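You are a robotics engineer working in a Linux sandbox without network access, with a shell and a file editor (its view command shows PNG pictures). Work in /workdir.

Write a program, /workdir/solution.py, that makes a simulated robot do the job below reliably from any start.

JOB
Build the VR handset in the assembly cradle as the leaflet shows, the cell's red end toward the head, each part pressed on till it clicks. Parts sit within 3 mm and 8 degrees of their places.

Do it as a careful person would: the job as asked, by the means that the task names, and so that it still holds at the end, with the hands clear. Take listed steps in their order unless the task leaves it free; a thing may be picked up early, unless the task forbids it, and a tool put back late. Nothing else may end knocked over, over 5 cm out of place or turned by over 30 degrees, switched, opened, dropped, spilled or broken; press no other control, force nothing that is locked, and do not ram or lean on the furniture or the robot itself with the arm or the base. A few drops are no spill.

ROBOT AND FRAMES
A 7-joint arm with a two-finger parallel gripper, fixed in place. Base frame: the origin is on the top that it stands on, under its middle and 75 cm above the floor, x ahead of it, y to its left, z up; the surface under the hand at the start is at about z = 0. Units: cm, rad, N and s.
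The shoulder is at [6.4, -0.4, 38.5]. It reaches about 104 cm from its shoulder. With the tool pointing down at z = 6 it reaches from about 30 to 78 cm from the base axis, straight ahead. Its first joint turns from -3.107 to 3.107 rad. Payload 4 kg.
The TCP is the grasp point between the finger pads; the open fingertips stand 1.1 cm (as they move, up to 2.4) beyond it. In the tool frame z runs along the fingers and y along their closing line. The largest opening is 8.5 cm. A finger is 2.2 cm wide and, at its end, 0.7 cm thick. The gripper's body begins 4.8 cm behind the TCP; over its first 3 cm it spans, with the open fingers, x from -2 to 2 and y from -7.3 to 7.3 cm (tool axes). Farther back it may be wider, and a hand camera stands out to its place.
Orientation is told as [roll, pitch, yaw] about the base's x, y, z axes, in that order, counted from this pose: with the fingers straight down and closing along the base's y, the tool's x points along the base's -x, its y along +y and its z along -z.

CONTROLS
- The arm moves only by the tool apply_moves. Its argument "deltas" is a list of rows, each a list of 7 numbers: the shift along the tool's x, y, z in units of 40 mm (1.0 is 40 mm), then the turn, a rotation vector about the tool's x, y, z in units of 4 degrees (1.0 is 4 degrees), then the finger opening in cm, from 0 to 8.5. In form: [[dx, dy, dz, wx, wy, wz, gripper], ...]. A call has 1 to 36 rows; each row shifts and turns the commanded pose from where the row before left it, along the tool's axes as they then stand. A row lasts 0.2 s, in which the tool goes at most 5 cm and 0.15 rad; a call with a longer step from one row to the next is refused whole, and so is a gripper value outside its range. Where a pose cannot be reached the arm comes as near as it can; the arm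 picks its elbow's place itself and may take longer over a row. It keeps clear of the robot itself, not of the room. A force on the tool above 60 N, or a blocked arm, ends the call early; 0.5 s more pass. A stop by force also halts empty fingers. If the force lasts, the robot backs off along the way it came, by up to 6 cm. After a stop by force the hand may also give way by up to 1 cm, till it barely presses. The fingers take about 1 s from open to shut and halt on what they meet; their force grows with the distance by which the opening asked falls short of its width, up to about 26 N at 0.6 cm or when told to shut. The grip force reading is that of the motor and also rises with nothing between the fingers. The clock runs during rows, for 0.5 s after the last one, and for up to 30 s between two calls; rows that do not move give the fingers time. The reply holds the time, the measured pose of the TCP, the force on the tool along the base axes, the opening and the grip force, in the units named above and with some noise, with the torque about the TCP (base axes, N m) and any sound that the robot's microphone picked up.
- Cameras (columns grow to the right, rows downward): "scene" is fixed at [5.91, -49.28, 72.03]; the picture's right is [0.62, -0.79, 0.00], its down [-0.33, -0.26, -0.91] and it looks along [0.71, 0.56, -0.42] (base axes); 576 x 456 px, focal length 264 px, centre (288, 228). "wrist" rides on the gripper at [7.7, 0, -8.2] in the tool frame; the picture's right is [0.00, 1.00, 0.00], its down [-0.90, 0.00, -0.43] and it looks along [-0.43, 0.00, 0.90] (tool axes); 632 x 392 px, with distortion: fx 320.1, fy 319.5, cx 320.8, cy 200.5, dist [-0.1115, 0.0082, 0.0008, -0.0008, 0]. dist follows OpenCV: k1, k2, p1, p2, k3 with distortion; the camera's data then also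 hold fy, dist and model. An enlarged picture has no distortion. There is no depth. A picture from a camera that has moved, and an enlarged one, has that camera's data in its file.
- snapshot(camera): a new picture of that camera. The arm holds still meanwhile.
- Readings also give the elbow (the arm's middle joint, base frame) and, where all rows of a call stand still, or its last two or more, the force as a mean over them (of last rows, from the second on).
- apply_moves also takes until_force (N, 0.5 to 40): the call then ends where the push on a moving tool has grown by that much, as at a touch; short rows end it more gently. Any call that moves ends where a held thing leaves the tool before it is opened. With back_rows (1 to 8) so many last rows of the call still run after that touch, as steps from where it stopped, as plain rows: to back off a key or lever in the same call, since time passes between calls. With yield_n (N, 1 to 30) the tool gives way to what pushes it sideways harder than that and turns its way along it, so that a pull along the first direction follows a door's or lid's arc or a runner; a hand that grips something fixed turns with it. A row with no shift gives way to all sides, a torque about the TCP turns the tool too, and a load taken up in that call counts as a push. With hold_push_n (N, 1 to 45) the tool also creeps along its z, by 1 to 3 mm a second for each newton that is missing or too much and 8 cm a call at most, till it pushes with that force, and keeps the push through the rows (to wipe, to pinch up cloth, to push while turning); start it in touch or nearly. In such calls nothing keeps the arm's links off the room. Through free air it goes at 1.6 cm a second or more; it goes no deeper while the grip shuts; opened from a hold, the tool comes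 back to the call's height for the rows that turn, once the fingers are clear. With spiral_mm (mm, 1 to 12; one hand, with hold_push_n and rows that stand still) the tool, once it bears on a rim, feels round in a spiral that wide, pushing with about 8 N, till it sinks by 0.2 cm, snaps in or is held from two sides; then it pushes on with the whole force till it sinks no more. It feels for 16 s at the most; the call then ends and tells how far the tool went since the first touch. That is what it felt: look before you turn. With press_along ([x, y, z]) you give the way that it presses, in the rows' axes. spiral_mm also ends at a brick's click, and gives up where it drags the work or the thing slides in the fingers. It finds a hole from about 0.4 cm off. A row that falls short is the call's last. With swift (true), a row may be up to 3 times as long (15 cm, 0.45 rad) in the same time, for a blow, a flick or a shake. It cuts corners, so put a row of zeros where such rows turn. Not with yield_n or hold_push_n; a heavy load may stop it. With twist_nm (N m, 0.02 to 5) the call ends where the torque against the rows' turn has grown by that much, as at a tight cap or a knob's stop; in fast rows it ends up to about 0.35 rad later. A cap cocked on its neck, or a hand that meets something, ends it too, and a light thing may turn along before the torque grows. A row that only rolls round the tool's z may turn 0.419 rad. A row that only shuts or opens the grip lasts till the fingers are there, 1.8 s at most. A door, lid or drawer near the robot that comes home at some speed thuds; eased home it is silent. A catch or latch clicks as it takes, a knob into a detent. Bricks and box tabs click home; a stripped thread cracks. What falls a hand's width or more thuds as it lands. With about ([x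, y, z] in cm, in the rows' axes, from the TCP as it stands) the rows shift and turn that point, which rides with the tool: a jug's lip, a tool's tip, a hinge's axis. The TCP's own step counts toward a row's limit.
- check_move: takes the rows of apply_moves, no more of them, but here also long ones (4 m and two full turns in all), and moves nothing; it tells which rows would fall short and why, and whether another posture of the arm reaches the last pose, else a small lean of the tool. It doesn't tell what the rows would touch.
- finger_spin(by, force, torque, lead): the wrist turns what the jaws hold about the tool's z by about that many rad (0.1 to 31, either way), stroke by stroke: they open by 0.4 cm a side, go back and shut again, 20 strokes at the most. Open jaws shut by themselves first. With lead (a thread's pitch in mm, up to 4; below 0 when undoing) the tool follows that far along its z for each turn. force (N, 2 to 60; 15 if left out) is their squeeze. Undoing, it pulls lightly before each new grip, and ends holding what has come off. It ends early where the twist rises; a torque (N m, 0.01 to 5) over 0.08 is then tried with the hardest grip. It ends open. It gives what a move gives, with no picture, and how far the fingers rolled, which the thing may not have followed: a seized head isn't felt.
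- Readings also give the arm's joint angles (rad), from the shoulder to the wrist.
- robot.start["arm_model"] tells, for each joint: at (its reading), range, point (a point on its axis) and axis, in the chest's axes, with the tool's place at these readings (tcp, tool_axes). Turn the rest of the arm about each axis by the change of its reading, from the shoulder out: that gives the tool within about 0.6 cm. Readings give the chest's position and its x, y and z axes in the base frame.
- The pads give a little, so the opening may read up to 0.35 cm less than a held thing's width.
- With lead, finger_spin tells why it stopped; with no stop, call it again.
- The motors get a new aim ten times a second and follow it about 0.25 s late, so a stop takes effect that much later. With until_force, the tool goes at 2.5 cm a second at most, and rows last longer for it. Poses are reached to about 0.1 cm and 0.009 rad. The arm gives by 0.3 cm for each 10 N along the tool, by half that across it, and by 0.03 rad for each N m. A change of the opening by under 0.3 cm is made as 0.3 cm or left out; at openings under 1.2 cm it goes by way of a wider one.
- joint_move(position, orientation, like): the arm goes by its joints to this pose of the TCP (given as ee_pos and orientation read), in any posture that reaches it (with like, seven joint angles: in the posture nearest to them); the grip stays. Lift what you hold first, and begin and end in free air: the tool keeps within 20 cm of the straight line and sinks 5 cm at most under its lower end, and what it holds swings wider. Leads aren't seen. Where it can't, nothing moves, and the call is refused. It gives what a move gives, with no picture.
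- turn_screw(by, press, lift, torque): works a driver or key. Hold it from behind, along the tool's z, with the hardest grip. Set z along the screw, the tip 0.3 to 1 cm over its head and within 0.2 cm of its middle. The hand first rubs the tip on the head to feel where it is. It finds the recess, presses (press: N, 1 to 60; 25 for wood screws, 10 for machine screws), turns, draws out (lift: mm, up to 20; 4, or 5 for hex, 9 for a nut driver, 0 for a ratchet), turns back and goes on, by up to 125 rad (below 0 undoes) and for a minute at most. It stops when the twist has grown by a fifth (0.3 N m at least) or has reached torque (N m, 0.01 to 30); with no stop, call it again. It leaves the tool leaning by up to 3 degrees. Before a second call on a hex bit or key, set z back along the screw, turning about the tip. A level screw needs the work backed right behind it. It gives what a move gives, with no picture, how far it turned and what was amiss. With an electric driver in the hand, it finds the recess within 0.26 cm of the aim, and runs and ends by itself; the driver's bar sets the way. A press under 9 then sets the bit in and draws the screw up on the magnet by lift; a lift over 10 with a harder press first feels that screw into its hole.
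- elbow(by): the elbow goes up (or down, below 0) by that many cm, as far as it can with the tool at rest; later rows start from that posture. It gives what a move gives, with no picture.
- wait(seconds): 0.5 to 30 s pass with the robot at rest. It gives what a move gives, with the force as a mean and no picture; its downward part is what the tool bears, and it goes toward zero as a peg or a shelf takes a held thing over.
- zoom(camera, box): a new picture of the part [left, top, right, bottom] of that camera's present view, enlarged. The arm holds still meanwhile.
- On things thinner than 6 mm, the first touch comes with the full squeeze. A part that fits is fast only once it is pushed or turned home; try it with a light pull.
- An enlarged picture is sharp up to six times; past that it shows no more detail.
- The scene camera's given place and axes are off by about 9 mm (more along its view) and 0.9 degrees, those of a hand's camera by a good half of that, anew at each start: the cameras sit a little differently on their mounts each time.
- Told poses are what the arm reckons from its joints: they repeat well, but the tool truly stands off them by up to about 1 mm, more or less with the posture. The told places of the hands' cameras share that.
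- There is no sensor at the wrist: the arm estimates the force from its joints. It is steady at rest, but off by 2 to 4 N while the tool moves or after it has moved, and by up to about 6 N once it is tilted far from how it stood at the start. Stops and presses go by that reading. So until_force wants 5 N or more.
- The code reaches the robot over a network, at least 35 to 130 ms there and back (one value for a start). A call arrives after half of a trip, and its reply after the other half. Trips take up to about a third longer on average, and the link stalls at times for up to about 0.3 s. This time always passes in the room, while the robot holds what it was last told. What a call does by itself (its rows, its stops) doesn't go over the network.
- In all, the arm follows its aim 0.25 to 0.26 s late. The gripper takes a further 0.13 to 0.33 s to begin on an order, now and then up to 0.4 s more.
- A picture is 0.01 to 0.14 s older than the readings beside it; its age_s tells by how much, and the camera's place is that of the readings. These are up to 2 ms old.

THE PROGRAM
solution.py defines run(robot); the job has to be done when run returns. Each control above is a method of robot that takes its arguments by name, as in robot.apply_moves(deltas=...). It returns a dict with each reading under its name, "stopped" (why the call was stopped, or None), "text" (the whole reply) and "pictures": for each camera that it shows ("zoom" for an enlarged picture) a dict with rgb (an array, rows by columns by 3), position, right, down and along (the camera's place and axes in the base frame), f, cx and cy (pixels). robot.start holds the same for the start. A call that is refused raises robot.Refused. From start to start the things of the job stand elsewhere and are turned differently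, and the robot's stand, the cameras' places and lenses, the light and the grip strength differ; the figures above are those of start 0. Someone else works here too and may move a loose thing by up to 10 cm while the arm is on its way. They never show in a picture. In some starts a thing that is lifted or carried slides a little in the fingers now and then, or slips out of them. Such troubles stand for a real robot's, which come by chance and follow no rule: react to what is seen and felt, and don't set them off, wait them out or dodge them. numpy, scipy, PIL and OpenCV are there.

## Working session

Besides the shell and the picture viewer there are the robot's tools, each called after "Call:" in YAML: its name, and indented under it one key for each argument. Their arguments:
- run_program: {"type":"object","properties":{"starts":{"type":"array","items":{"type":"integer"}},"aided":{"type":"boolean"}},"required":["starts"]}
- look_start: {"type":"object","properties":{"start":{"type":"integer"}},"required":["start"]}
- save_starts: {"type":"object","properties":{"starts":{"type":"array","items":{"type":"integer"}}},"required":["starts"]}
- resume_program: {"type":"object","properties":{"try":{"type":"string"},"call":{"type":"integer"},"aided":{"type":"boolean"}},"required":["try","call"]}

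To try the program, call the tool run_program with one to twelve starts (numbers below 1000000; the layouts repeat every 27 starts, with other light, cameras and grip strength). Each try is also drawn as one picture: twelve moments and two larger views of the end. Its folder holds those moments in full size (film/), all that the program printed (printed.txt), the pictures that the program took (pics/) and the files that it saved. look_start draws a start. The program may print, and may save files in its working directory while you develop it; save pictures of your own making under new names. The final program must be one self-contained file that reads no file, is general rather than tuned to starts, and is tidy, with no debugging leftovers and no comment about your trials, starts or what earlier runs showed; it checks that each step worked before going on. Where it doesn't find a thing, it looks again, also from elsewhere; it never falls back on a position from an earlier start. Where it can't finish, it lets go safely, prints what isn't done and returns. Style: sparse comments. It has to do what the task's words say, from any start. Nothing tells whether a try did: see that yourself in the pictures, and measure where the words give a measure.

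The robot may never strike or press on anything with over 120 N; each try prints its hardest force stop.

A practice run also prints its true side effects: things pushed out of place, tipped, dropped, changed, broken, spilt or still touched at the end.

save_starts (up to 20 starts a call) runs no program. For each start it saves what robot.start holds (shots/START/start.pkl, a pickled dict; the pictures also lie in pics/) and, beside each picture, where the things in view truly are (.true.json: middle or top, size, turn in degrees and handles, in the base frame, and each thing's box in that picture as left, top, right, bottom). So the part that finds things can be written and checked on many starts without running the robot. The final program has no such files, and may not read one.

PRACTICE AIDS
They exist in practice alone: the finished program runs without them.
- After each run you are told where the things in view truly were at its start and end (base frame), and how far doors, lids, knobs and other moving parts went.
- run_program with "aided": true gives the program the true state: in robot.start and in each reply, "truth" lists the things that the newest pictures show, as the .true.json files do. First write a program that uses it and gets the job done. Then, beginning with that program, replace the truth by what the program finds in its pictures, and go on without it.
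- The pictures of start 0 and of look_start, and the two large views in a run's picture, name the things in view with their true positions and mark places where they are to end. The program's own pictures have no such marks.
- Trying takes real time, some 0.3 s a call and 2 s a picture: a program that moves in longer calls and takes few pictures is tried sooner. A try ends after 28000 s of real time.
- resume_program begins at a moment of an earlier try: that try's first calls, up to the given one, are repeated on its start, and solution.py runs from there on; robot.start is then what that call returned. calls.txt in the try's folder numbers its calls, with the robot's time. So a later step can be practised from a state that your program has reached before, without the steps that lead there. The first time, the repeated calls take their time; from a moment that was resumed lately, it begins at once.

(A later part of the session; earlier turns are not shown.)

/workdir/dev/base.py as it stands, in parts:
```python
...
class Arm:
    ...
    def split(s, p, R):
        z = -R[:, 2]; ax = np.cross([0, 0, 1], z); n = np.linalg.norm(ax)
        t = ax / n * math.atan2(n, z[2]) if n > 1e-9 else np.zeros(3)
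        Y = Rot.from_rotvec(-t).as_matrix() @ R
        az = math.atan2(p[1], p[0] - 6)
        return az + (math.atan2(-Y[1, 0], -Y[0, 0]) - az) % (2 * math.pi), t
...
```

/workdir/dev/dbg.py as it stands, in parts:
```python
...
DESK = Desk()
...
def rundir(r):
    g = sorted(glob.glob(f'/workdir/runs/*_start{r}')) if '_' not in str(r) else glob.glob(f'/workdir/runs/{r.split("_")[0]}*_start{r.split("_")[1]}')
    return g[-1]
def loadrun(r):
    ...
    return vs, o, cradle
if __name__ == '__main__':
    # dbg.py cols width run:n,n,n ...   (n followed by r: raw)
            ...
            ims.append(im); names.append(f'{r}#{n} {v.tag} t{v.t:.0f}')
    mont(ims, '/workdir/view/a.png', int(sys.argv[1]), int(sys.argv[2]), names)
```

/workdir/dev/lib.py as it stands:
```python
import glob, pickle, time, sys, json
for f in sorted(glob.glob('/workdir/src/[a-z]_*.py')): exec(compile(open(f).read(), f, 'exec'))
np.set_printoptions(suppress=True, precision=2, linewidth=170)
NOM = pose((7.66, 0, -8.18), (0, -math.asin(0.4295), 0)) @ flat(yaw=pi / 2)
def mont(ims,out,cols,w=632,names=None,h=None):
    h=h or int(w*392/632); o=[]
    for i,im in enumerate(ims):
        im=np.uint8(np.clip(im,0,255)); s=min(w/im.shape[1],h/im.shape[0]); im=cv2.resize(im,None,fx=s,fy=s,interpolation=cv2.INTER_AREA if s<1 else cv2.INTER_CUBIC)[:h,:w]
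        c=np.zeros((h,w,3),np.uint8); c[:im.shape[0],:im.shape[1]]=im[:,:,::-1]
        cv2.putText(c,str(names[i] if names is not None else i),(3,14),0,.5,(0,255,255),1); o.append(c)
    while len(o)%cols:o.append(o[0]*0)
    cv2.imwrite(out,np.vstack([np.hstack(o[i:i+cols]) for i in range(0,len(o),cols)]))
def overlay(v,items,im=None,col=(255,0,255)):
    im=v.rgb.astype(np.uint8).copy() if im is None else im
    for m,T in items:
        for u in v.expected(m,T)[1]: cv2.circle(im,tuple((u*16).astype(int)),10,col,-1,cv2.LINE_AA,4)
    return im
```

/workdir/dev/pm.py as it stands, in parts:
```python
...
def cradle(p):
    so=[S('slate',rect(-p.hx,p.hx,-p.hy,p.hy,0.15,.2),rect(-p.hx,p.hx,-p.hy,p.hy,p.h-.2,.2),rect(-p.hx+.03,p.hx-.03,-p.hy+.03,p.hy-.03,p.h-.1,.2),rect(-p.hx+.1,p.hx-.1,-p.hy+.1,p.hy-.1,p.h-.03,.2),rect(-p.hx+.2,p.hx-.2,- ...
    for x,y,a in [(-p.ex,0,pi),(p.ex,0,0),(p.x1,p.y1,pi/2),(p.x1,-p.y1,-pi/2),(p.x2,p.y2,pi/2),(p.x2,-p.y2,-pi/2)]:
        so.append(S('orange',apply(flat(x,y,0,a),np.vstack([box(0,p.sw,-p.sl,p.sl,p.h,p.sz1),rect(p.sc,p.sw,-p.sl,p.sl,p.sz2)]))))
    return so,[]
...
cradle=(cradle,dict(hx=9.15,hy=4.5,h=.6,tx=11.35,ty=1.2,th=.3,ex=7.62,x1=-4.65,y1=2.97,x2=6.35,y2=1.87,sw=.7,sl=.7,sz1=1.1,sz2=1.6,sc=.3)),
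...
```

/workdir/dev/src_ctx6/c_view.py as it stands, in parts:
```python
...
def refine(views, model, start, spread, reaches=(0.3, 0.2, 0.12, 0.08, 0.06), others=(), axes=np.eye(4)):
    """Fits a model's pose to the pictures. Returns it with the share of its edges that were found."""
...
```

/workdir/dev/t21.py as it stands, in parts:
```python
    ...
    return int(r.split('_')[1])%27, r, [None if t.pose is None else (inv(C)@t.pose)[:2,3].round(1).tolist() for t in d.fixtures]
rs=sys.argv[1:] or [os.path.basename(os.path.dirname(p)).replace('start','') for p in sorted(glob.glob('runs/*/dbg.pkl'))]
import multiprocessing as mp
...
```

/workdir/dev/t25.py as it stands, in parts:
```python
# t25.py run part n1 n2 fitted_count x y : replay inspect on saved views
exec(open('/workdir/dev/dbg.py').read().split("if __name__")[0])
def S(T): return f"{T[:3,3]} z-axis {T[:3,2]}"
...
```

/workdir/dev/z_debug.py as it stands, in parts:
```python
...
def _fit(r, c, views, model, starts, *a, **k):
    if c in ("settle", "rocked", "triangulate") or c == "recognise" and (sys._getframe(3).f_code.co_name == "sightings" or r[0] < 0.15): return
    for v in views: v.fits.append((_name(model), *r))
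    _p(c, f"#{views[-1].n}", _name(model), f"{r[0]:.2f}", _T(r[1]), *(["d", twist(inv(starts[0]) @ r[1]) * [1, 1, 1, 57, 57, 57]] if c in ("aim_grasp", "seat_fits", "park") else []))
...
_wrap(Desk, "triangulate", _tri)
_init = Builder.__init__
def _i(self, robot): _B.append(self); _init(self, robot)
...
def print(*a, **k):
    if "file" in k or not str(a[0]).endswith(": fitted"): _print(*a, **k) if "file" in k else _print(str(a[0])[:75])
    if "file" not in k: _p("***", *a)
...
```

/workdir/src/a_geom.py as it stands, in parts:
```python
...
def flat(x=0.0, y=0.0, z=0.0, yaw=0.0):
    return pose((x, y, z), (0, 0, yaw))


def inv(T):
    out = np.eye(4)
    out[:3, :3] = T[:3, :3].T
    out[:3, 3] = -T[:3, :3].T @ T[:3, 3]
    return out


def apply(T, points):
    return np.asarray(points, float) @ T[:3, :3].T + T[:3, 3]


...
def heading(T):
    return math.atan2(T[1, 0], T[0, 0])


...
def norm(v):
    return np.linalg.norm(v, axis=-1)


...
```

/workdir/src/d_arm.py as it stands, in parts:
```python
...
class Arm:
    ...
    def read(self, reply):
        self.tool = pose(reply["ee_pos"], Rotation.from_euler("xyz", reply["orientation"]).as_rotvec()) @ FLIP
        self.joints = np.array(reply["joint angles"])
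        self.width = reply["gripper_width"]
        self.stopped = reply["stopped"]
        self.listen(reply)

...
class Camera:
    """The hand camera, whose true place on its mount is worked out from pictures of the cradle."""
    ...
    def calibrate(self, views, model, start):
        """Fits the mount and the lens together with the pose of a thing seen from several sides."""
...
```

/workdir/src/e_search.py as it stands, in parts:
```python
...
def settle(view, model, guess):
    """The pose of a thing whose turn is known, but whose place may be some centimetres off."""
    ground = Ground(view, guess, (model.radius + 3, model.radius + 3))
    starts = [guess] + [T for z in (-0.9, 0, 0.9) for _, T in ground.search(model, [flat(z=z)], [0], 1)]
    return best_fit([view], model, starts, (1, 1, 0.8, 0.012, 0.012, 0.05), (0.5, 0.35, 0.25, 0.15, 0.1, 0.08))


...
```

```bash
cd /workdir && sed -i 's/if c in ("settle", "rocked", "triangulate")/if c in ("settle", "rocked", "triangulate", "map_fixtures")/' dev/z_debug.py && sed -i 's/^_init = Builder.__init__/_wrap(Desk, "map_fixtures", lambda r, c, d, v: _p("fixtures", [t.pose is not None and (inv(d.cradle.pose) @ t.pose)[:2, 3] for t in d.fixtures]))\n&/' dev/z_debug.py; grep "aim_grasp\|in_hand\|shell #\|\*\*\*" runs/064_start96/trace.txt | cut -c1-125 | head -48
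```

```text
  60 aim_grasp #16 circuit board 0.20 [34.93 15.81  0.59] y145.4 t10.1 d [-0.14  0.33  0.04  0.07 -0.14 -0.22]
  60 *** lower shell: the circuit board is not where it was
  72 aim_grasp #19 circuit board 0.88 [34.44 16.18  0.56] y145.6 t9.9 d [ 0.06  0.1   0.02  0.3  -0.05 -0.04]
  84 in_hand #20 circuit board 0.56 slip [ 0.02  0.05  0.1   0.13  0.08 -0.32]
  94 aim_grasp #22 lower shell 0.95 [70.87  1.02  0.03] y88.0 t0.2 d [ 0.31  0.3   0.04 -0.01  0.12  0.07]
  105 *** lower shell: DROP 11/15 left the tool
  118 *** lower shell: no way to take the lower shell
  154 aim_grasp #32 lower shell 0.90 [47.91 17.37  1.04] y43.0 t8.1 d [ 0.05  0.12  0.03 -0.6  -0.14 -0.03]
  163 in_hand #33 lower shell 0.44 slip [-0.05 -0.01 -0.    0.22 -0.01  0.79]
  163 *** lower shell: the lower shell sits askew in the fingers
  181 aim_grasp #36 lower shell 0.92 [67.25  4.58  0.02] y0.8 t0.1 d [ 0.11  0.06  0.03 -0.04  0.08  0.01]
  190 in_hand #37 lower shell 0.79 slip [-0.02 -0.19  0.02 -0.07  0.17  0.11]
  199 *** lower shell: fitted
  202 aim_grasp #39 circuit board 0.00 [53.53  4.61  0.01] y0.2 t0.0 d [ 0.27 -0.01 -0.    0.   -0.   -0.26]
  202 *** circuit board: the circuit board is not where it was
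  210 aim_grasp #42 circuit board 0.90 [47.72  6.99  0.03] y3.5 t0.0 d [-0.02 -0.    0.01 -0.02 -0.01 -0.  ]
  218 *** circuit board: DROP 1/5 left the tool
  228 aim_grasp #45 circuit board 0.89 [45.97 11.03  0.04] y9.6 t0.0 d [-0.02  0.09  0.02 -0.02  0.02  0.07]
  236 in_hand #46 circuit board 0.58 slip [-0.16 -0.19  0.18  0.   -0.21 -1.1 ]
  236 shell #46 0.83 [-0.04  0.29  0.   -0.    0.01  0.02]
  248 *** circuit board: fitted
  251 aim_grasp #47 stick module 0.53 [26.5  19.26  0.  ] y-1.9 t0.0 d [-0.06  0.34  0.   -0.    0.    0.15]
  260 *** stick module: DROP 4/5 left the tool
  297 aim_grasp #51 stick module 0.92 [33.55 19.84  0.83] y-29.5 t90.2 d [-0.01 -0.   -0.09 -0.01  0.22  0.05]
  309 in_hand #52 stick module 0.68 slip [ 0.01  0.04 -0.    0.03  0.09  0.01]
  330 aim_grasp #54 stick module 0.84 [51.37  7.2   0.8 ] y73.4 t90.0 d [ 0.01  0.23  0.33  0.15 -0.   -0.01]
  346 in_hand #55 stick module 0.51 slip [ 0.02  0.02  0.    0.01  0.04 -0.48]
  370 aim_grasp #59 stick module 0.96 [51.14  6.31  0.01] y45.5 t0.0 d [-0.03 -0.06  0.01  0.    0.02 -0.14]
  379 in_hand #60 stick module 0.43 slip [ 0.02 -0.   -0.    0.01  0.15 -0.09]
  379 *** stick module: the stick module sits askew in the fingers
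  399 aim_grasp #63 stick module 0.96 [51.28  6.52  0.01] y0.2 t0.0 d [-0.02 -0.05  0.01 -0.01  0.01 -0.14]
  408 in_hand #64 stick module 0.47 slip [ 0.01 -0.04 -0.    0.01 -0.11  0.18]
  408 shell #64 0.81 [-0.03  0.25  0.   -0.    0.01 -0.11]
  420 *** stick module: fitted
  423 aim_grasp #65 first key 0.52 [37.48  3.05  0.  ] y23.9 t0.0 d [ 0.09  0.49  0.    0.   -0.01 -0.43]
  431 *** first key: DROP 0/10 left the tool
  443 aim_grasp #68 first key 0.96 [37.98  4.39  0.01] y37.6 t0.0 d [-0.02  0.01  0.01  0.02 -0.01  0.01]
  451 in_hand #69 first key 0.55 slip [ 0.   -0.   -0.   -0.    0.17  0.02]
  451 shell #69 0.44 [-0.03 -0.01  0.   -0.    0.01 -0.18]
  451 *** first key: the shell has shifted in the cradle
  723 *** lower shell: fitted
  738 aim_grasp #116 first key 0.95 [51.41  6.54  0.01] y-0.5 t0.0 d [ 0.03 -0.05  0.01 -0.   -0.01 -0.1 ]
  746 in_hand #117 first key 0.60 slip [-0.02  0.01 -0.    0.    0.14  0.03]
  746 shell #117 0.43 [ 0.01  0.03  0.   -0.    0.02 -0.13]
  746 *** first key: the shell has shifted in the cradle
  867 aim_grasp #133 lower shell 0.71 [45.27 18.82  0.6 ] y-0.1 t0.4 d [-0.16  0.23  0.03 -0.35  0.32  0.02]
  876 in_hand #134 lower shell 0.36 slip [-0.36 -0.11  0.37 -0.01 -3.78  0.46]
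  876 *** lower shell: the lower shell sits askew in the fingers
```

```bash
cd /workdir && cat > dev/t26.py <<'EOF'
exec(open('/workdir/dev/dbg.py').read().split("if __name__")[0])
import os
def calviews(vs):
    i0 = [i for i,v in enumerate(vs) if v.tag=='survey'][0]
    return [vs[i0+k] for k in (-1,9,10,11,1,6,8,7)]
def support(views,C):
    m=DESK.cradle.model
    return np.array([refine([v],m,C,(1e-4,)*6,(0.04,))[1] for v in views])
def job(r):
    try: vs,o,C = loadrun(r); views=calviews(vs)
    except Exception as e: return
    return r, support(views,C)
if __name__=='__main__':
    rs=[os.path.basename(os.path.dirname(p)).replace('start','') for p in sorted(glob.glob('runs/*/dbg.pkl'))]
    out=sorted((x for x in map(job,rs) if x),key=lambda x:x[1][:4].min())
    for r,s in out[:8]: print(r,s)
    print(len(out),np.median([s for r,s in out],axis=0))
    vs,o,C=loadrun('064_96'); mont([overlay(v,[(DESK.cradle.model,C)]) for v in calviews(vs)[:4]],'view/a.png',2,632)
EOF
rm -f view/a.png; python3 dev/t26.py
```

```text
064_96 [0.66 0.65 0.31 0.5  0.68 0.71 0.68 0.55]
063_89 [0.36 0.63 0.5  0.64 0.59 0.58 0.58 0.41]
064_94 [0.39 0.58 0.47 0.68 0.46 0.51 0.52 0.42]
063_82 [0.69 0.74 0.41 0.8  0.61 0.62 0.66 0.58]
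023_60 [0.68 0.68 0.42 0.61 0.61 0.57 0.63 0.45]
025_60 [0.68 0.71 0.42 0.56 0.62 0.63 0.62 0.46]
064_90 [0.56 0.81 0.44 0.62 0.71 0.67 0.7  0.59]
030_80 [0.65 0.78 0.44 0.57 0.58 0.54 0.68 0.6 ]
60 [0.62 0.73 0.64 0.75 0.65 0.67 0.68 0.56]
```

View /workdir/view/a.png

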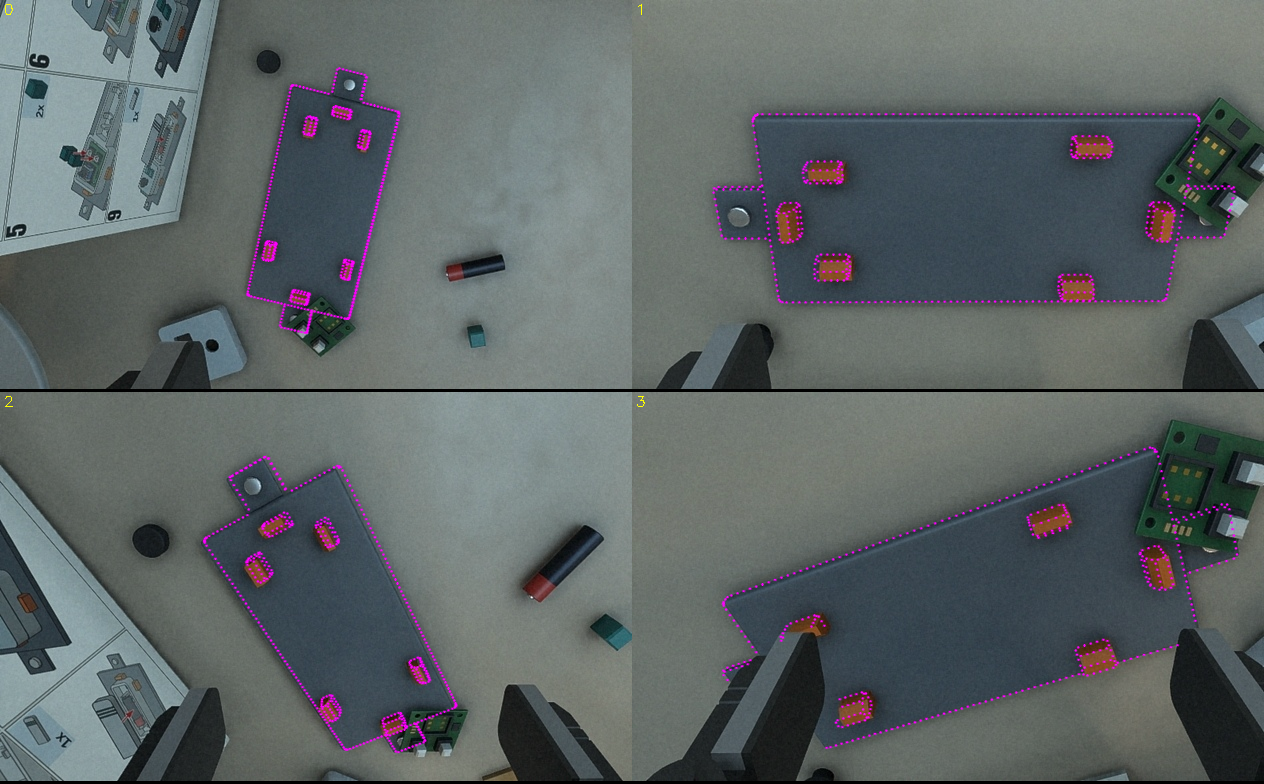

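```bash
cd /workdir && cat > dev/t27.py <<'EOF'
exec(open('/workdir/dev/t26.py').read().split("if __name__=='__main__'")[0])
import re
def job(r):
    try: vs,o,C = loadrun(r); views=calviews(vs)
    except Exception as e: return
    txt=open(rundir(r)+'/trace.txt').read()
    ys=[float(m.split()[1]) for m in re.findall(r'in_hand .* 0\.[6-9]\d slip \[(.*)\]',txt)]
    sh=[[float(x) for x in m.split()[:2]] for m in re.findall(r'shell #\d+ 0\.[6-9]\d \[(.*)\]',txt)]
    old=o.mount; cam=Camera.__new__(Camera); cam.told=cam.mount=o.told; cam.zoom=1.; cam.desk=o.desk
    for v in views: v.optics=cam
    m=DESK.cradle.model; start=settle(views[0],m,C)[1]; start=flat(*start[:2,3],0,heading(start))
    T=cam.calibrate(views,m,start)
    p=np.array([0,0,3.]); d=apply(cam.mount@inv(old),p)-p
    res=[(inv(T)@refine([v],m,T,(.3,.3,.001,.0001,.0001,.001),(.3,.2,.1,.06,.04))[0])[:2,3] for v in views]
    return r, np.median(ys) if ys else 0, np.median(sh,axis=0) if sh else np.zeros(2), d, norm(np.array(res)), support(views,T)[:4]
if __name__=='__main__':
    import multiprocessing as mp; cv2.setNumThreads(1)
    rs=sys.argv[1:] or [os.path.basename(os.path.dirname(p)).replace('start','') for p in sorted(glob.glob('runs/*/dbg.pkl'))]
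    with mp.Pool(2) as p: out=sorted((x for x in p.map(job,rs,1) if x),key=lambda x:-abs(x[1]+x[3][1])-norm(x[3]))
    for x in out[:9]: print(*x)
    print(np.std([x[1]+x[3][1] for x in out]), np.median([x[4] for x in out],axis=0))
EOF
time python3 dev/t27.py
```

```text
030_80 -0.07500000000000001 [0. 0.] [0. 0. 0.] [0.02 0.   0.08 0.08 0.27 0.14 0.04 0.02] [0.65 0.79 0.45 0.57]
061_52 -0.03 [0. 0.] [-0.02  0.01  0.02] [0.03 0.05 0.02 0.03 0.08 0.07 0.02 0.02] [0.48 0.39 0.52 0.66]
025_60 0.05 [ 0.1 -0.1] [ 0.   -0.01 -0.  ] [0.02 0.   0.06 0.03 0.05 0.08 0.06 0.03] [0.69 0.71 0.43 0.55]
026_91 -0.04 [-0.02  0.04] [ 0. -0.  0.] [0.01 0.01 0.01 0.01 0.14 0.09 0.04 0.02] [0.76 0.75 0.77 0.66]
061_21 -0.04 [-0.02  0.03] [-0. -0. -0.] [0.03 0.02 0.02 0.03 0.1  0.05 0.04 0.07] [0.76 0.74 0.78 0.66]
034_54 -0.02 [ 0.   -0.02] [ 0.01 -0.01 -0.01] [0.04 0.01 0.02 0.02 0.01 0.04 0.01 0.03] [0.62 0.78 0.66 0.75]
026_73 0.04 [0.01 0.05] [-0. -0. -0.] [0.01 0.03 0.01 0.01 0.12 0.04 0.01 0.03] [0.56 0.64 0.68 0.75]
034_80 -0.035 [-0.12  0.04] [0.   0.   0.01] [0.05 0.02 0.03 0.01 0.2  0.06 0.04 0.01] [0.58 0.73 0.57 0.72]
064_90 0.03 [0.07 0.07] [ 0. -0.  0.] [0.03 0.01 0.15 0.05 0.02 0.06 0.05 0.01] [0.57 0.81 0.44 0.62]
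0.018282293130443023 [0.02 0.01 0.02 0.01 0.07 0.07 0.04 0.02]
real	1m2.383s
user	1m53.121s
sys	0m9.651s
```

```bash
cd /workdir && wc -l src/*.py && cat src/a_geom.py src/d_arm.py
```

```text
  203 src/a_geom.py
  115 src/b_models.py
  139 src/c_view.py
  230 src/d_arm.py
  177 src/e_search.py
  283 src/f_desk.py
  274 src/g_plan.py
  414 src/h_job.py
 1835 total
"""Builds the VR handset in its cradle, guided by edge models fitted to hand camera pictures."""
import collections
import contextlib
import functools
import itertools
import math
from dataclasses import dataclass, replace
from math import pi

import cv2
import numpy as np
from scipy import fft
from scipy.spatial import ConvexHull
from scipy.spatial.transform import Rotation


# ---------------------------------------------------------------- poses (4x4, cm)

def pose(at=(0, 0, 0), turn=(0, 0, 0)):
    T = np.eye(4)
    T[:3, :3] = cv2.Rodrigues(np.array(turn, float))[0]
    T[:3, 3] = at
    return T


def flat(x=0.0, y=0.0, z=0.0, yaw=0.0):
    return pose((x, y, z), (0, 0, yaw))


def inv(T):
    out = np.eye(4)
    out[:3, :3] = T[:3, :3].T
    out[:3, 3] = -T[:3, :3].T @ T[:3, 3]
    return out


def apply(T, points):
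    return np.asarray(points, float) @ T[:3, :3].T + T[:3, 3]


def rotvec(T):
    return Rotation.from_matrix(T[:3, :3]).as_rotvec()


def twist(T):
    return np.r_[T[:3, 3], rotvec(T)]


def heading(T):
    return math.atan2(T[1, 0], T[0, 0])


def tilt(T):
    return math.acos(np.clip(T[2, 2], -1, 1))


def upright(T):
    return tilt(T) < 0.75


def wrap(angle):
    return (angle + pi) % (2 * pi) - pi


def norm(v):
    return np.linalg.norm(v, axis=-1)


def unit(v):
    return v / np.maximum(norm(v), 1e-9)[..., None]


# ---------------------------------------------------------------- shapes

def rect(x0, x1, y0, y1, z, radii=0.0):
    points = []
    corners = [(x1, y1, -1, -1), (x0, y1, 1, -1), (x0, y0, 1, 1), (x1, y0, -1, 1)]
    for k, ((x, y, sx, sy), r) in enumerate(zip(corners, np.broadcast_to(radii, 4))):
        for a in (k + np.linspace(0, 1, 4 if r else 1)) * pi / 2:
            points.append((x + r * (sx + math.cos(a)), y + r * (sy + math.sin(a)), z))
    return np.array(points)


def square(half, z, x=0.0, y=0.0, radius=0.0):
    return rect(x - half, x + half, y - half, y + half, z, radius)


def circle(r, z, x=0.0, y=0.0, n=24):
    a = np.arange(n) * 2 * pi / n
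    return np.c_[x + r * np.cos(a), y + r * np.sin(a), np.full(n, float(z))]


def prism(ring, z):
    return np.vstack([ring, np.c_[ring[:, :2], np.full(len(ring), z)]])


def box(x0, x1, y0, y1, z0, z1):
    return prism(rect(x0, x1, y0, y1, z0), z1)


class Solid:
    """A convex piece of a thing. With edges=False it only hides and obstructs."""

    def __init__(self, colour, *rings, edges=True):
        self.colour = colour
        self.points = np.vstack(rings)
        self.hull = ConvexHull(self.points)
        self.planes = np.unique(self.hull.equations.round(5), axis=0)
        self.edges = edges

    def creases(self):
        normals = self.hull.equations[:, :3]
        for f, (corners, others) in enumerate(zip(self.hull.simplices, self.hull.neighbors)):
            for k, g in enumerate(others):
                if f < g and normals[f] @ normals[g] < 0.9999:
                    a, b = self.points[np.delete(corners, k)]
                    yield a, b, normals[f], normals[g]


class Model:
    """Convex pieces and drawn loops, sampled into edge points, coloured skin points and a wire frame."""

    def __init__(self, solids, loops=(), step=0.2):
        self.solids = solids
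        self.planes = np.vstack([s.planes for s in solids]).astype(np.float32)
        self.firsts = np.cumsum([0] + [len(s.planes) for s in solids[:-1]])
        corners = np.vstack([s.points for s in solids])
        self.corners = corners[ConvexHull(corners).vertices]
        self.centre, self.half = (corners.min(0) + corners.max(0)) / 2, np.ptp(corners, axis=0) / 2
        self.radius = norm(corners - self.centre).max()
        self._sample_edges(loops, step)
        self._sample_skin(step)
        self.plain = set(self.skin) == {"black"}
        wires = [np.linspace(a, b, int(norm(b - a) / step / 2) + 2) for s in solids for a, b, _, _ in s.creases()]
        self.wires = np.unique(np.vstack(wires).round(3), axis=0)

    def _sample_edges(self, loops, step):
        up = np.array([0.0, 0.0, 1.0])
        segments = [c for s in self.solids if s.edges for c in s.creases()]
        segments += [(a, b, up, -up) for loop in loops for a, b in zip(loop, np.roll(loop, -1, 0))]
        rows = []
        for a, b, left, right in segments:
            n = int(norm(b - a) / step + 0.7)
            rows += [np.r_[a + (b - a) * (k + 0.5) / n, unit(b - a), left, right] for k in range(n)]
        self.points, self.tangents, self.left, self.right = np.split(np.reshape(rows, (-1, 12)), 4, axis=1)
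        self.sharp = (self.left * self.right).sum(1) < 0.84

    def _sample_skin(self, step):
        rng = np.random.default_rng(0)
        by_colour = {}
        for s in self.solids:
            tri = s.points[s.hull.simplices]
            area = norm(np.cross(tri[:, 1] - tri[:, 0], tri[:, 2] - tri[:, 0])) / 2
            n = min(int(area.sum() / (1.6 * step) ** 2) + 1, 1500)
            faces = np.searchsorted(np.cumsum(area), (np.arange(n) + 0.5) / n * area.sum())
            points = (tri[faces] * rng.dirichlet([1, 1, 1], n)[:, :, None]).sum(1)
            by_colour.setdefault(s.colour, []).append(points[self.distance(points) > -0.003])
        self.skin = {colour: rng.permutation(np.vstack(points))[:150] for colour, points in by_colour.items() if colour}

    def distance(self, points):
        """A lower bound of each point's distance from the model; negative inside."""
        d = np.float32(points) @ self.planes[:, :3].T + self.planes[:, 3]
        return np.maximum.reduceat(d, self.firsts, axis=1).min(1)

    def nearest(self, points):
        """The distance to the nearest of the points, as far as it is under 3 cm."""
        close = points[(abs(points - self.centre) - self.half).max(1) < 3]
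        return min(float(self.distance(close).min()), 3.0) if len(close) else 3.0

    def hides(self, eye, points, grow=-0.004):
        """Which of the points lie behind the model as seen from the eye (model frame)."""
        start = self.planes[:, :3] @ np.float32(eye) + self.planes[:, 3] - np.float32(grow)
        rate = np.float32(points - eye) @ self.planes[:, :3].T
        rate[rate == 0] = 1e-9
        t = -start / rate
        enter = np.maximum.reduceat(np.where(rate < 0, t, 0), self.firsts, axis=1)
        leave = np.minimum.reduceat(np.where(rate > 0, t, 1), self.firsts, axis=1)
        return (np.maximum(enter, 0) < np.minimum(leave, 1)).any(1)

    def outline(self, eye):
        """Indices of the edge points that show from the eye; of an all black thing, only its silhouette."""
        sight = self.points - eye
        rim = (self.left * sight).sum(1) * (self.right * sight).sum(1) < 0
        ids = np.flatnonzero(self.sharp | rim)
        return ids[~self.hides(eye, self.points[ids] + sight[ids] * self.plain)]


def gap(a, A, b, B):
    """The room between model a at pose A and model b at pose B, up to 3 cm."""
    between = inv(A) @ B
    if a.distance(apply(between, [b.centre]))[0] > b.radius + 3:
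        return 3.0
    if b.distance(apply(inv(between), [a.centre]))[0] > a.radius + 3:
        return 3.0
    return min(a.nearest(apply(between, b.wires)), b.nearest(apply(inv(between), a.wires)))


def lowest(model, T):
    return apply(T, model.corners)[:, 2].min()


def grounded(model, T):
    return flat(z=-lowest(model, T)) @ T


# ---------------------------------------------------------------- the robot

FLIP = np.diag([-1.0, 1.0, -1.0, 1.0])
OPEN = 8.5
HAND_LENGTH = 30.95
STIFFNESS = 22


class Setback(Exception):
    """A step went wrong in a way that a new look and another try may mend."""


class Defeat(Exception):
    """The job can't be finished."""


def down(x=0.0, y=0.0, z=0.0, yaw=0.0):
    return flat(x, y, z, yaw) @ FLIP


def raised(T, height):
    return flat(z=height) @ T


def backed(tool):
    """The pose from which the hand comes in along its fingers."""
    return tool @ flat(z=3.6 / min(tool[2, 2], -0.6))


def fingertip(width):
    """How far the fingertips stand beyond the TCP at this opening."""
    return math.sqrt(5.71 ** 2 - (width / 2 - 0.58) ** 2) - 3.284


def finger_solids(width):
    y, z = width / 2, fingertip(width)
    outlines = [(1.1, [(y, z), (y + 0.72, z), (y + 0.72, z - 3.75), (y, z - 3.75)]),
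                (0.75, [(y + 0.7, z - 0.55), (y + 1.35, z - 0.55), (y + 2.2, z - 4), (y + 0.7, z - 4)]),
                (1.4, [(y + 0.2, z - 3.7), (y + 1.6, z - 3.4), (y + 3.1, z - 4.4), (6.5 + width / 20, -6.3 - width / 5),
                       (6.3, -7.6 - width / 4.5), (3, -9.3), (y + 0.2, z - 5)]),
                (2.0, [(y + 0.1, z - 4.1), (y + 1.3, z - 4.1), (2, -8.7), (0.7, -8.7)])]
    return [Solid(None, [(x, side * a, b) for a, b in outline for x in (-half, half)], edges=False)
            for half, outline in outlines for side in (1, -1)]


@functools.cache
def finger_model(width):
    return Model(finger_solids(width), step=0.8)


@functools.cache
def hand_model(width):
    camera = [(x, y, z) for x, z in ((3.7, -12.9), (3.7, -11.6), (6.3, -9), (8.8, -7.9), (9.9, -10.3), (7.5, -11.6))
              for y in (-1.35, 1.35)]
    body = [prism(circle(3.85, -10.1, n=16), -24), prism(circle(4.8, -24, n=12), -35), box(-2, 2, -4.1, 4.1, -10.1, -4.8),
            box(0, 7.9, -4.6, 4.6, -16.9, -14), box(-5.5, -3, -1.65, 1.65, -12.1, -8.2), camera]
    return Model(finger_solids(width) + [Solid(None, piece, edges=False) for piece in body], step=0.8)


class Arm:
    """Sends rows, and keeps count of the commanded pose from which they start."""

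    def __init__(self, robot):
        self.robot = robot
        joints = np.array(robot.start["arm_model"]["point"]) + robot.start["chest position"]
        self.axis = joints[0, :2]
        self.shoulder = np.r_[self.axis, joints[1, 2]]
        self.grip = OPEN
        self.clicked = False
        self.bumps = 0
        self.read(robot.start)
        self.aim = self.tool

    def read(self, reply):
        self.tool = pose(reply["ee_pos"], Rotation.from_euler("xyz", reply["orientation"]).as_rotvec()) @ FLIP
        self.joints = np.array(reply["joint angles"])
        self.width = reply["gripper_width"]
        self.stopped = reply["stopped"]
        self.listen(reply)

    def listen(self, reply):
        self.clicked |= "snap" in (reply.get("heard") or "")

    def polar(self, T):
        """Reach, bearing, height, the hand's spin against the bearing, and its lean."""
        x, y = T[:2, 3] - self.axis
        bearing = math.atan2(y, x)
        lean = unit(np.cross(T[:3, 2], (0, 0, 1))) * tilt(T @ FLIP)
        spin = wrap(heading(pose(turn=-lean) @ T @ FLIP) - bearing - pi)
        return np.r_[math.hypot(x, y), bearing, T[2, 3], spin, apply(flat(yaw=-bearing), lean)[:2]]

    def cartesian(self, polar):
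        reach, bearing, z, spin, *lean = polar
        return flat(*self.axis, z, bearing) @ pose((reach, 0, 0), (*lean, 0)) @ down(yaw=spin + pi)

    def strain(self, T):
        """How awkward a pose is for the arm: 0 at ease, infinite where it can't be reached."""
        reach, bearing, _, spin, *_ = self.polar(T)
        wrist = apply(T, (0, 0, -HAND_LENGTH)) - self.shoulder
        stretch = norm(wrist)
        if not (24.5 < stretch < 72.3 and abs(spin) < 2.9 and abs(bearing) < 2.1 and norm(wrist[:2]) > 18):
            return math.inf
        return (max(abs(spin) - 1.7, 0) ** 2 + max(stretch - 69, 27 - stretch, 0) ** 2 / 5
                + 0.05 * abs(spin) + 20 * max(abs(bearing) - 1.6, 0) ** 2)

    def way(self, start, goal, step=4.0):
        """Poses from start to goal, round the base and within the wrist's range."""
        a, b = self.polar(start), self.polar(goal)
        if abs(a[3] - self.polar(self.aim)[3]) < 0.5 and a[3] * self.joints[6] < -4:
            a[3] += math.copysign(2 * pi, self.joints[6])
        d = b - a
        length = norm((d[0], d[1] * max(a[0], b[0]), d[2]))
        turn = abs(d[1] + d[3]) + norm(d[4:]) + abs(d[1]) * max(norm(a[4:]), norm(b[4:]))
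        n = math.ceil(max(length / step, turn / 0.135, 0.5))
        return [self.cartesian(a + d * k / n) for k in range(1, n + 1)]

    def send(self, poses, **options):
        """Follows the poses, one a row. Tells whether the arm got through all of them."""
        for first in range(0, len(poses), 36):
            chunk = poses[first:first + 36]
            steps = [twist(inv(a) @ b) for a, b in zip([self.aim] + chunk, chunk)]
            rows = [[*(s[:3] / 4).tolist(), *(np.degrees(s[3:]) / 4).tolist(), float(self.grip)] for s in steps]
            self.read(self.robot.apply_moves(deltas=rows, **options))
            if self.stopped:
                self.aim = self.tool
                return False
            self.aim = chunk[-1]
        return True

    def go(self, *goals, step=4.0):
        """Moves through free air, with a pause at each goal."""
        legs = [self.way(a, b, step) for a, b in zip((self.aim, *goals), goals)]
        if not self.send([T for leg in legs for T in leg + leg[-1:]]):
            self.bumps += "left the tool" not in self.stopped
            raise Setback(self.stopped)
        error = twist(inv(self.aim) @ self.tool)
        if norm(error[:3]) > 0.8 or norm(error[3:]) > 0.06:
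            self.aim = self.tool
            raise Setback("the arm fell short of a pose")
        slack = np.repeat((0.06, 0.006), 3)
        error -= 0.8 * np.clip(error, -slack, slack)
        self.aim = self.aim @ pose(error[:3], error[3:])

    def feel(self, goal, force=6, step=0.2):
        """Creeps straight toward the goal until something is touched. Returns the way that was left."""
        left = goal[:3, 3] - self.aim[:3, 3]
        slow = pose(-unit(left) * min(norm(left), 1.2)) @ goal
        self.send(self.way(self.aim, slow, 0.5) + self.way(slow, goal, step), until_force=force)
        return norm(goal[:3, 3] - self.tool[:3, 3])

    def withdraw(self):
        self.send(self.way(self.aim, backed(self.aim), 1.2))

    def spiral(self, force):
        """Feels round for the hole under what is held, and pushes it in."""
        rows, downward = [[0.0] * 6 + [self.grip]] * 2, (-self.aim[2, :3]).tolist()
        self.read(self.robot.apply_moves(deltas=rows, hold_push_n=force, spiral_mm=4, press_along=downward))
        self.take_posture(self.joints)

        self.grip = min(opening, OPEN)
        self.send([self.aim])

    def raise_elbow(self):
        if abs(self.joints[2]) > 0.6:
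            self.read(self.robot.elbow(by=25))

    def take_posture(self, joints):
        """Comes as near to these joint angles as may be, with the tool where it is and no longer pushing."""
        orientation = Rotation.from_matrix((self.tool @ FLIP)[:3, :3]).as_euler("xyz")
        with contextlib.suppress(self.robot.Refused):
            self.read(self.robot.joint_move(position=self.tool[:3, 3].tolist(), orientation=orientation.tolist(),
                                            like=[float(angle) for angle in joints]))
        self.aim = self.tool


class Camera:
    """The hand camera, whose true place on its mount is worked out from pictures of the cradle."""

    def __init__(self, arm):
        self.arm = arm
        self.lens = arm.robot.snapshot(camera="wrist")["pictures"]["wrist"]
        self.size = np.array(self.lens["rgb"].shape[1::-1])
        axes = np.column_stack([self.lens[axis] for axis in ("right", "down", "along")])
        self.told = inv(arm.tool) @ pose(self.lens["position"], Rotation.from_matrix(axes).as_rotvec())
        self.mount, self.zoom = self.told, 1.0
        self.desk = np.median(self.lens["rgb"], axis=(0, 1))

    def pixels(self, tool, points):
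        seen = apply(inv(tool @ self.mount), points)
        xy = np.clip(seen[:, :2] / np.maximum(seen[:, 2:], 1), -1.3, 1.3)
        r2 = (xy ** 2).sum(1, keepdims=True)
        k1, k2 = self.lens["dist"][:2]
        return xy * (1 + k1 * r2 + k2 * r2 * r2) * self.lens["f"] + (self.lens["cx"], self.lens["cy"])

    def shoot(self, points=None):
        """A picture enlarged to these points, or of the whole view."""
        low, high = np.zeros(2), self.size
        if points is not None:
            uv = np.clip(self.pixels(self.arm.tool, points), 0, self.size)
            span = self.size * np.clip(((np.ptp(uv, axis=0) + 12) / self.size).max(), 1 / 6, 1)
            low = np.clip((uv.min(0) + uv.max(0) - span) / 2, 0, self.size - span)
            high = low + span
        reply = self.arm.robot.zoom(camera="wrist", box=[int(v) for v in (*low, *high)])
        self.arm.listen(reply)
        view = View(reply["pictures"]["zoom"], self.arm.tool, self)
        view.blockers.append((finger_model(round(self.arm.width, 1)), self.arm.tool, 0.08))
        return view

    def calibrate(self, views, model, start):
        """Fits the mount and the lens together with the pose of a thing seen from several sides."""
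        def unpack(x):
            return self.told @ pose(x[:3], x[3:6]), 1 + x[6], start @ flat(*x[7:])

        def misses(x):
            mount, zoom, T = unpack(x)
            return np.concatenate([m.misses(inv(m.view.tool @ mount) @ T, zoom / self.zoom) for m in matches])

        x = np.zeros(11)
        spread = [0.5] * 3 + [0.01] * 3 + [0.005, 2, 2, 0.01, 0.1]
        loose = [settle(view, model, start)[1] for view in views]
        for reach in (0.1, 0.1, 0.06, 0.04, 0.03):
            matches = [m for m in (view.match(model, T, reach) for view, T in zip(views, loose)) if m]
            for softness in (100, 10, 3, 1) if not x.any() else (1,):
                x = robust_fit(lambda y: misses(y) / softness, np.concatenate([m.strength for m in matches]), x, spread)
            self.mount, self.zoom, T = unpack(x)
            loose = [T] * len(views)
        return T
```

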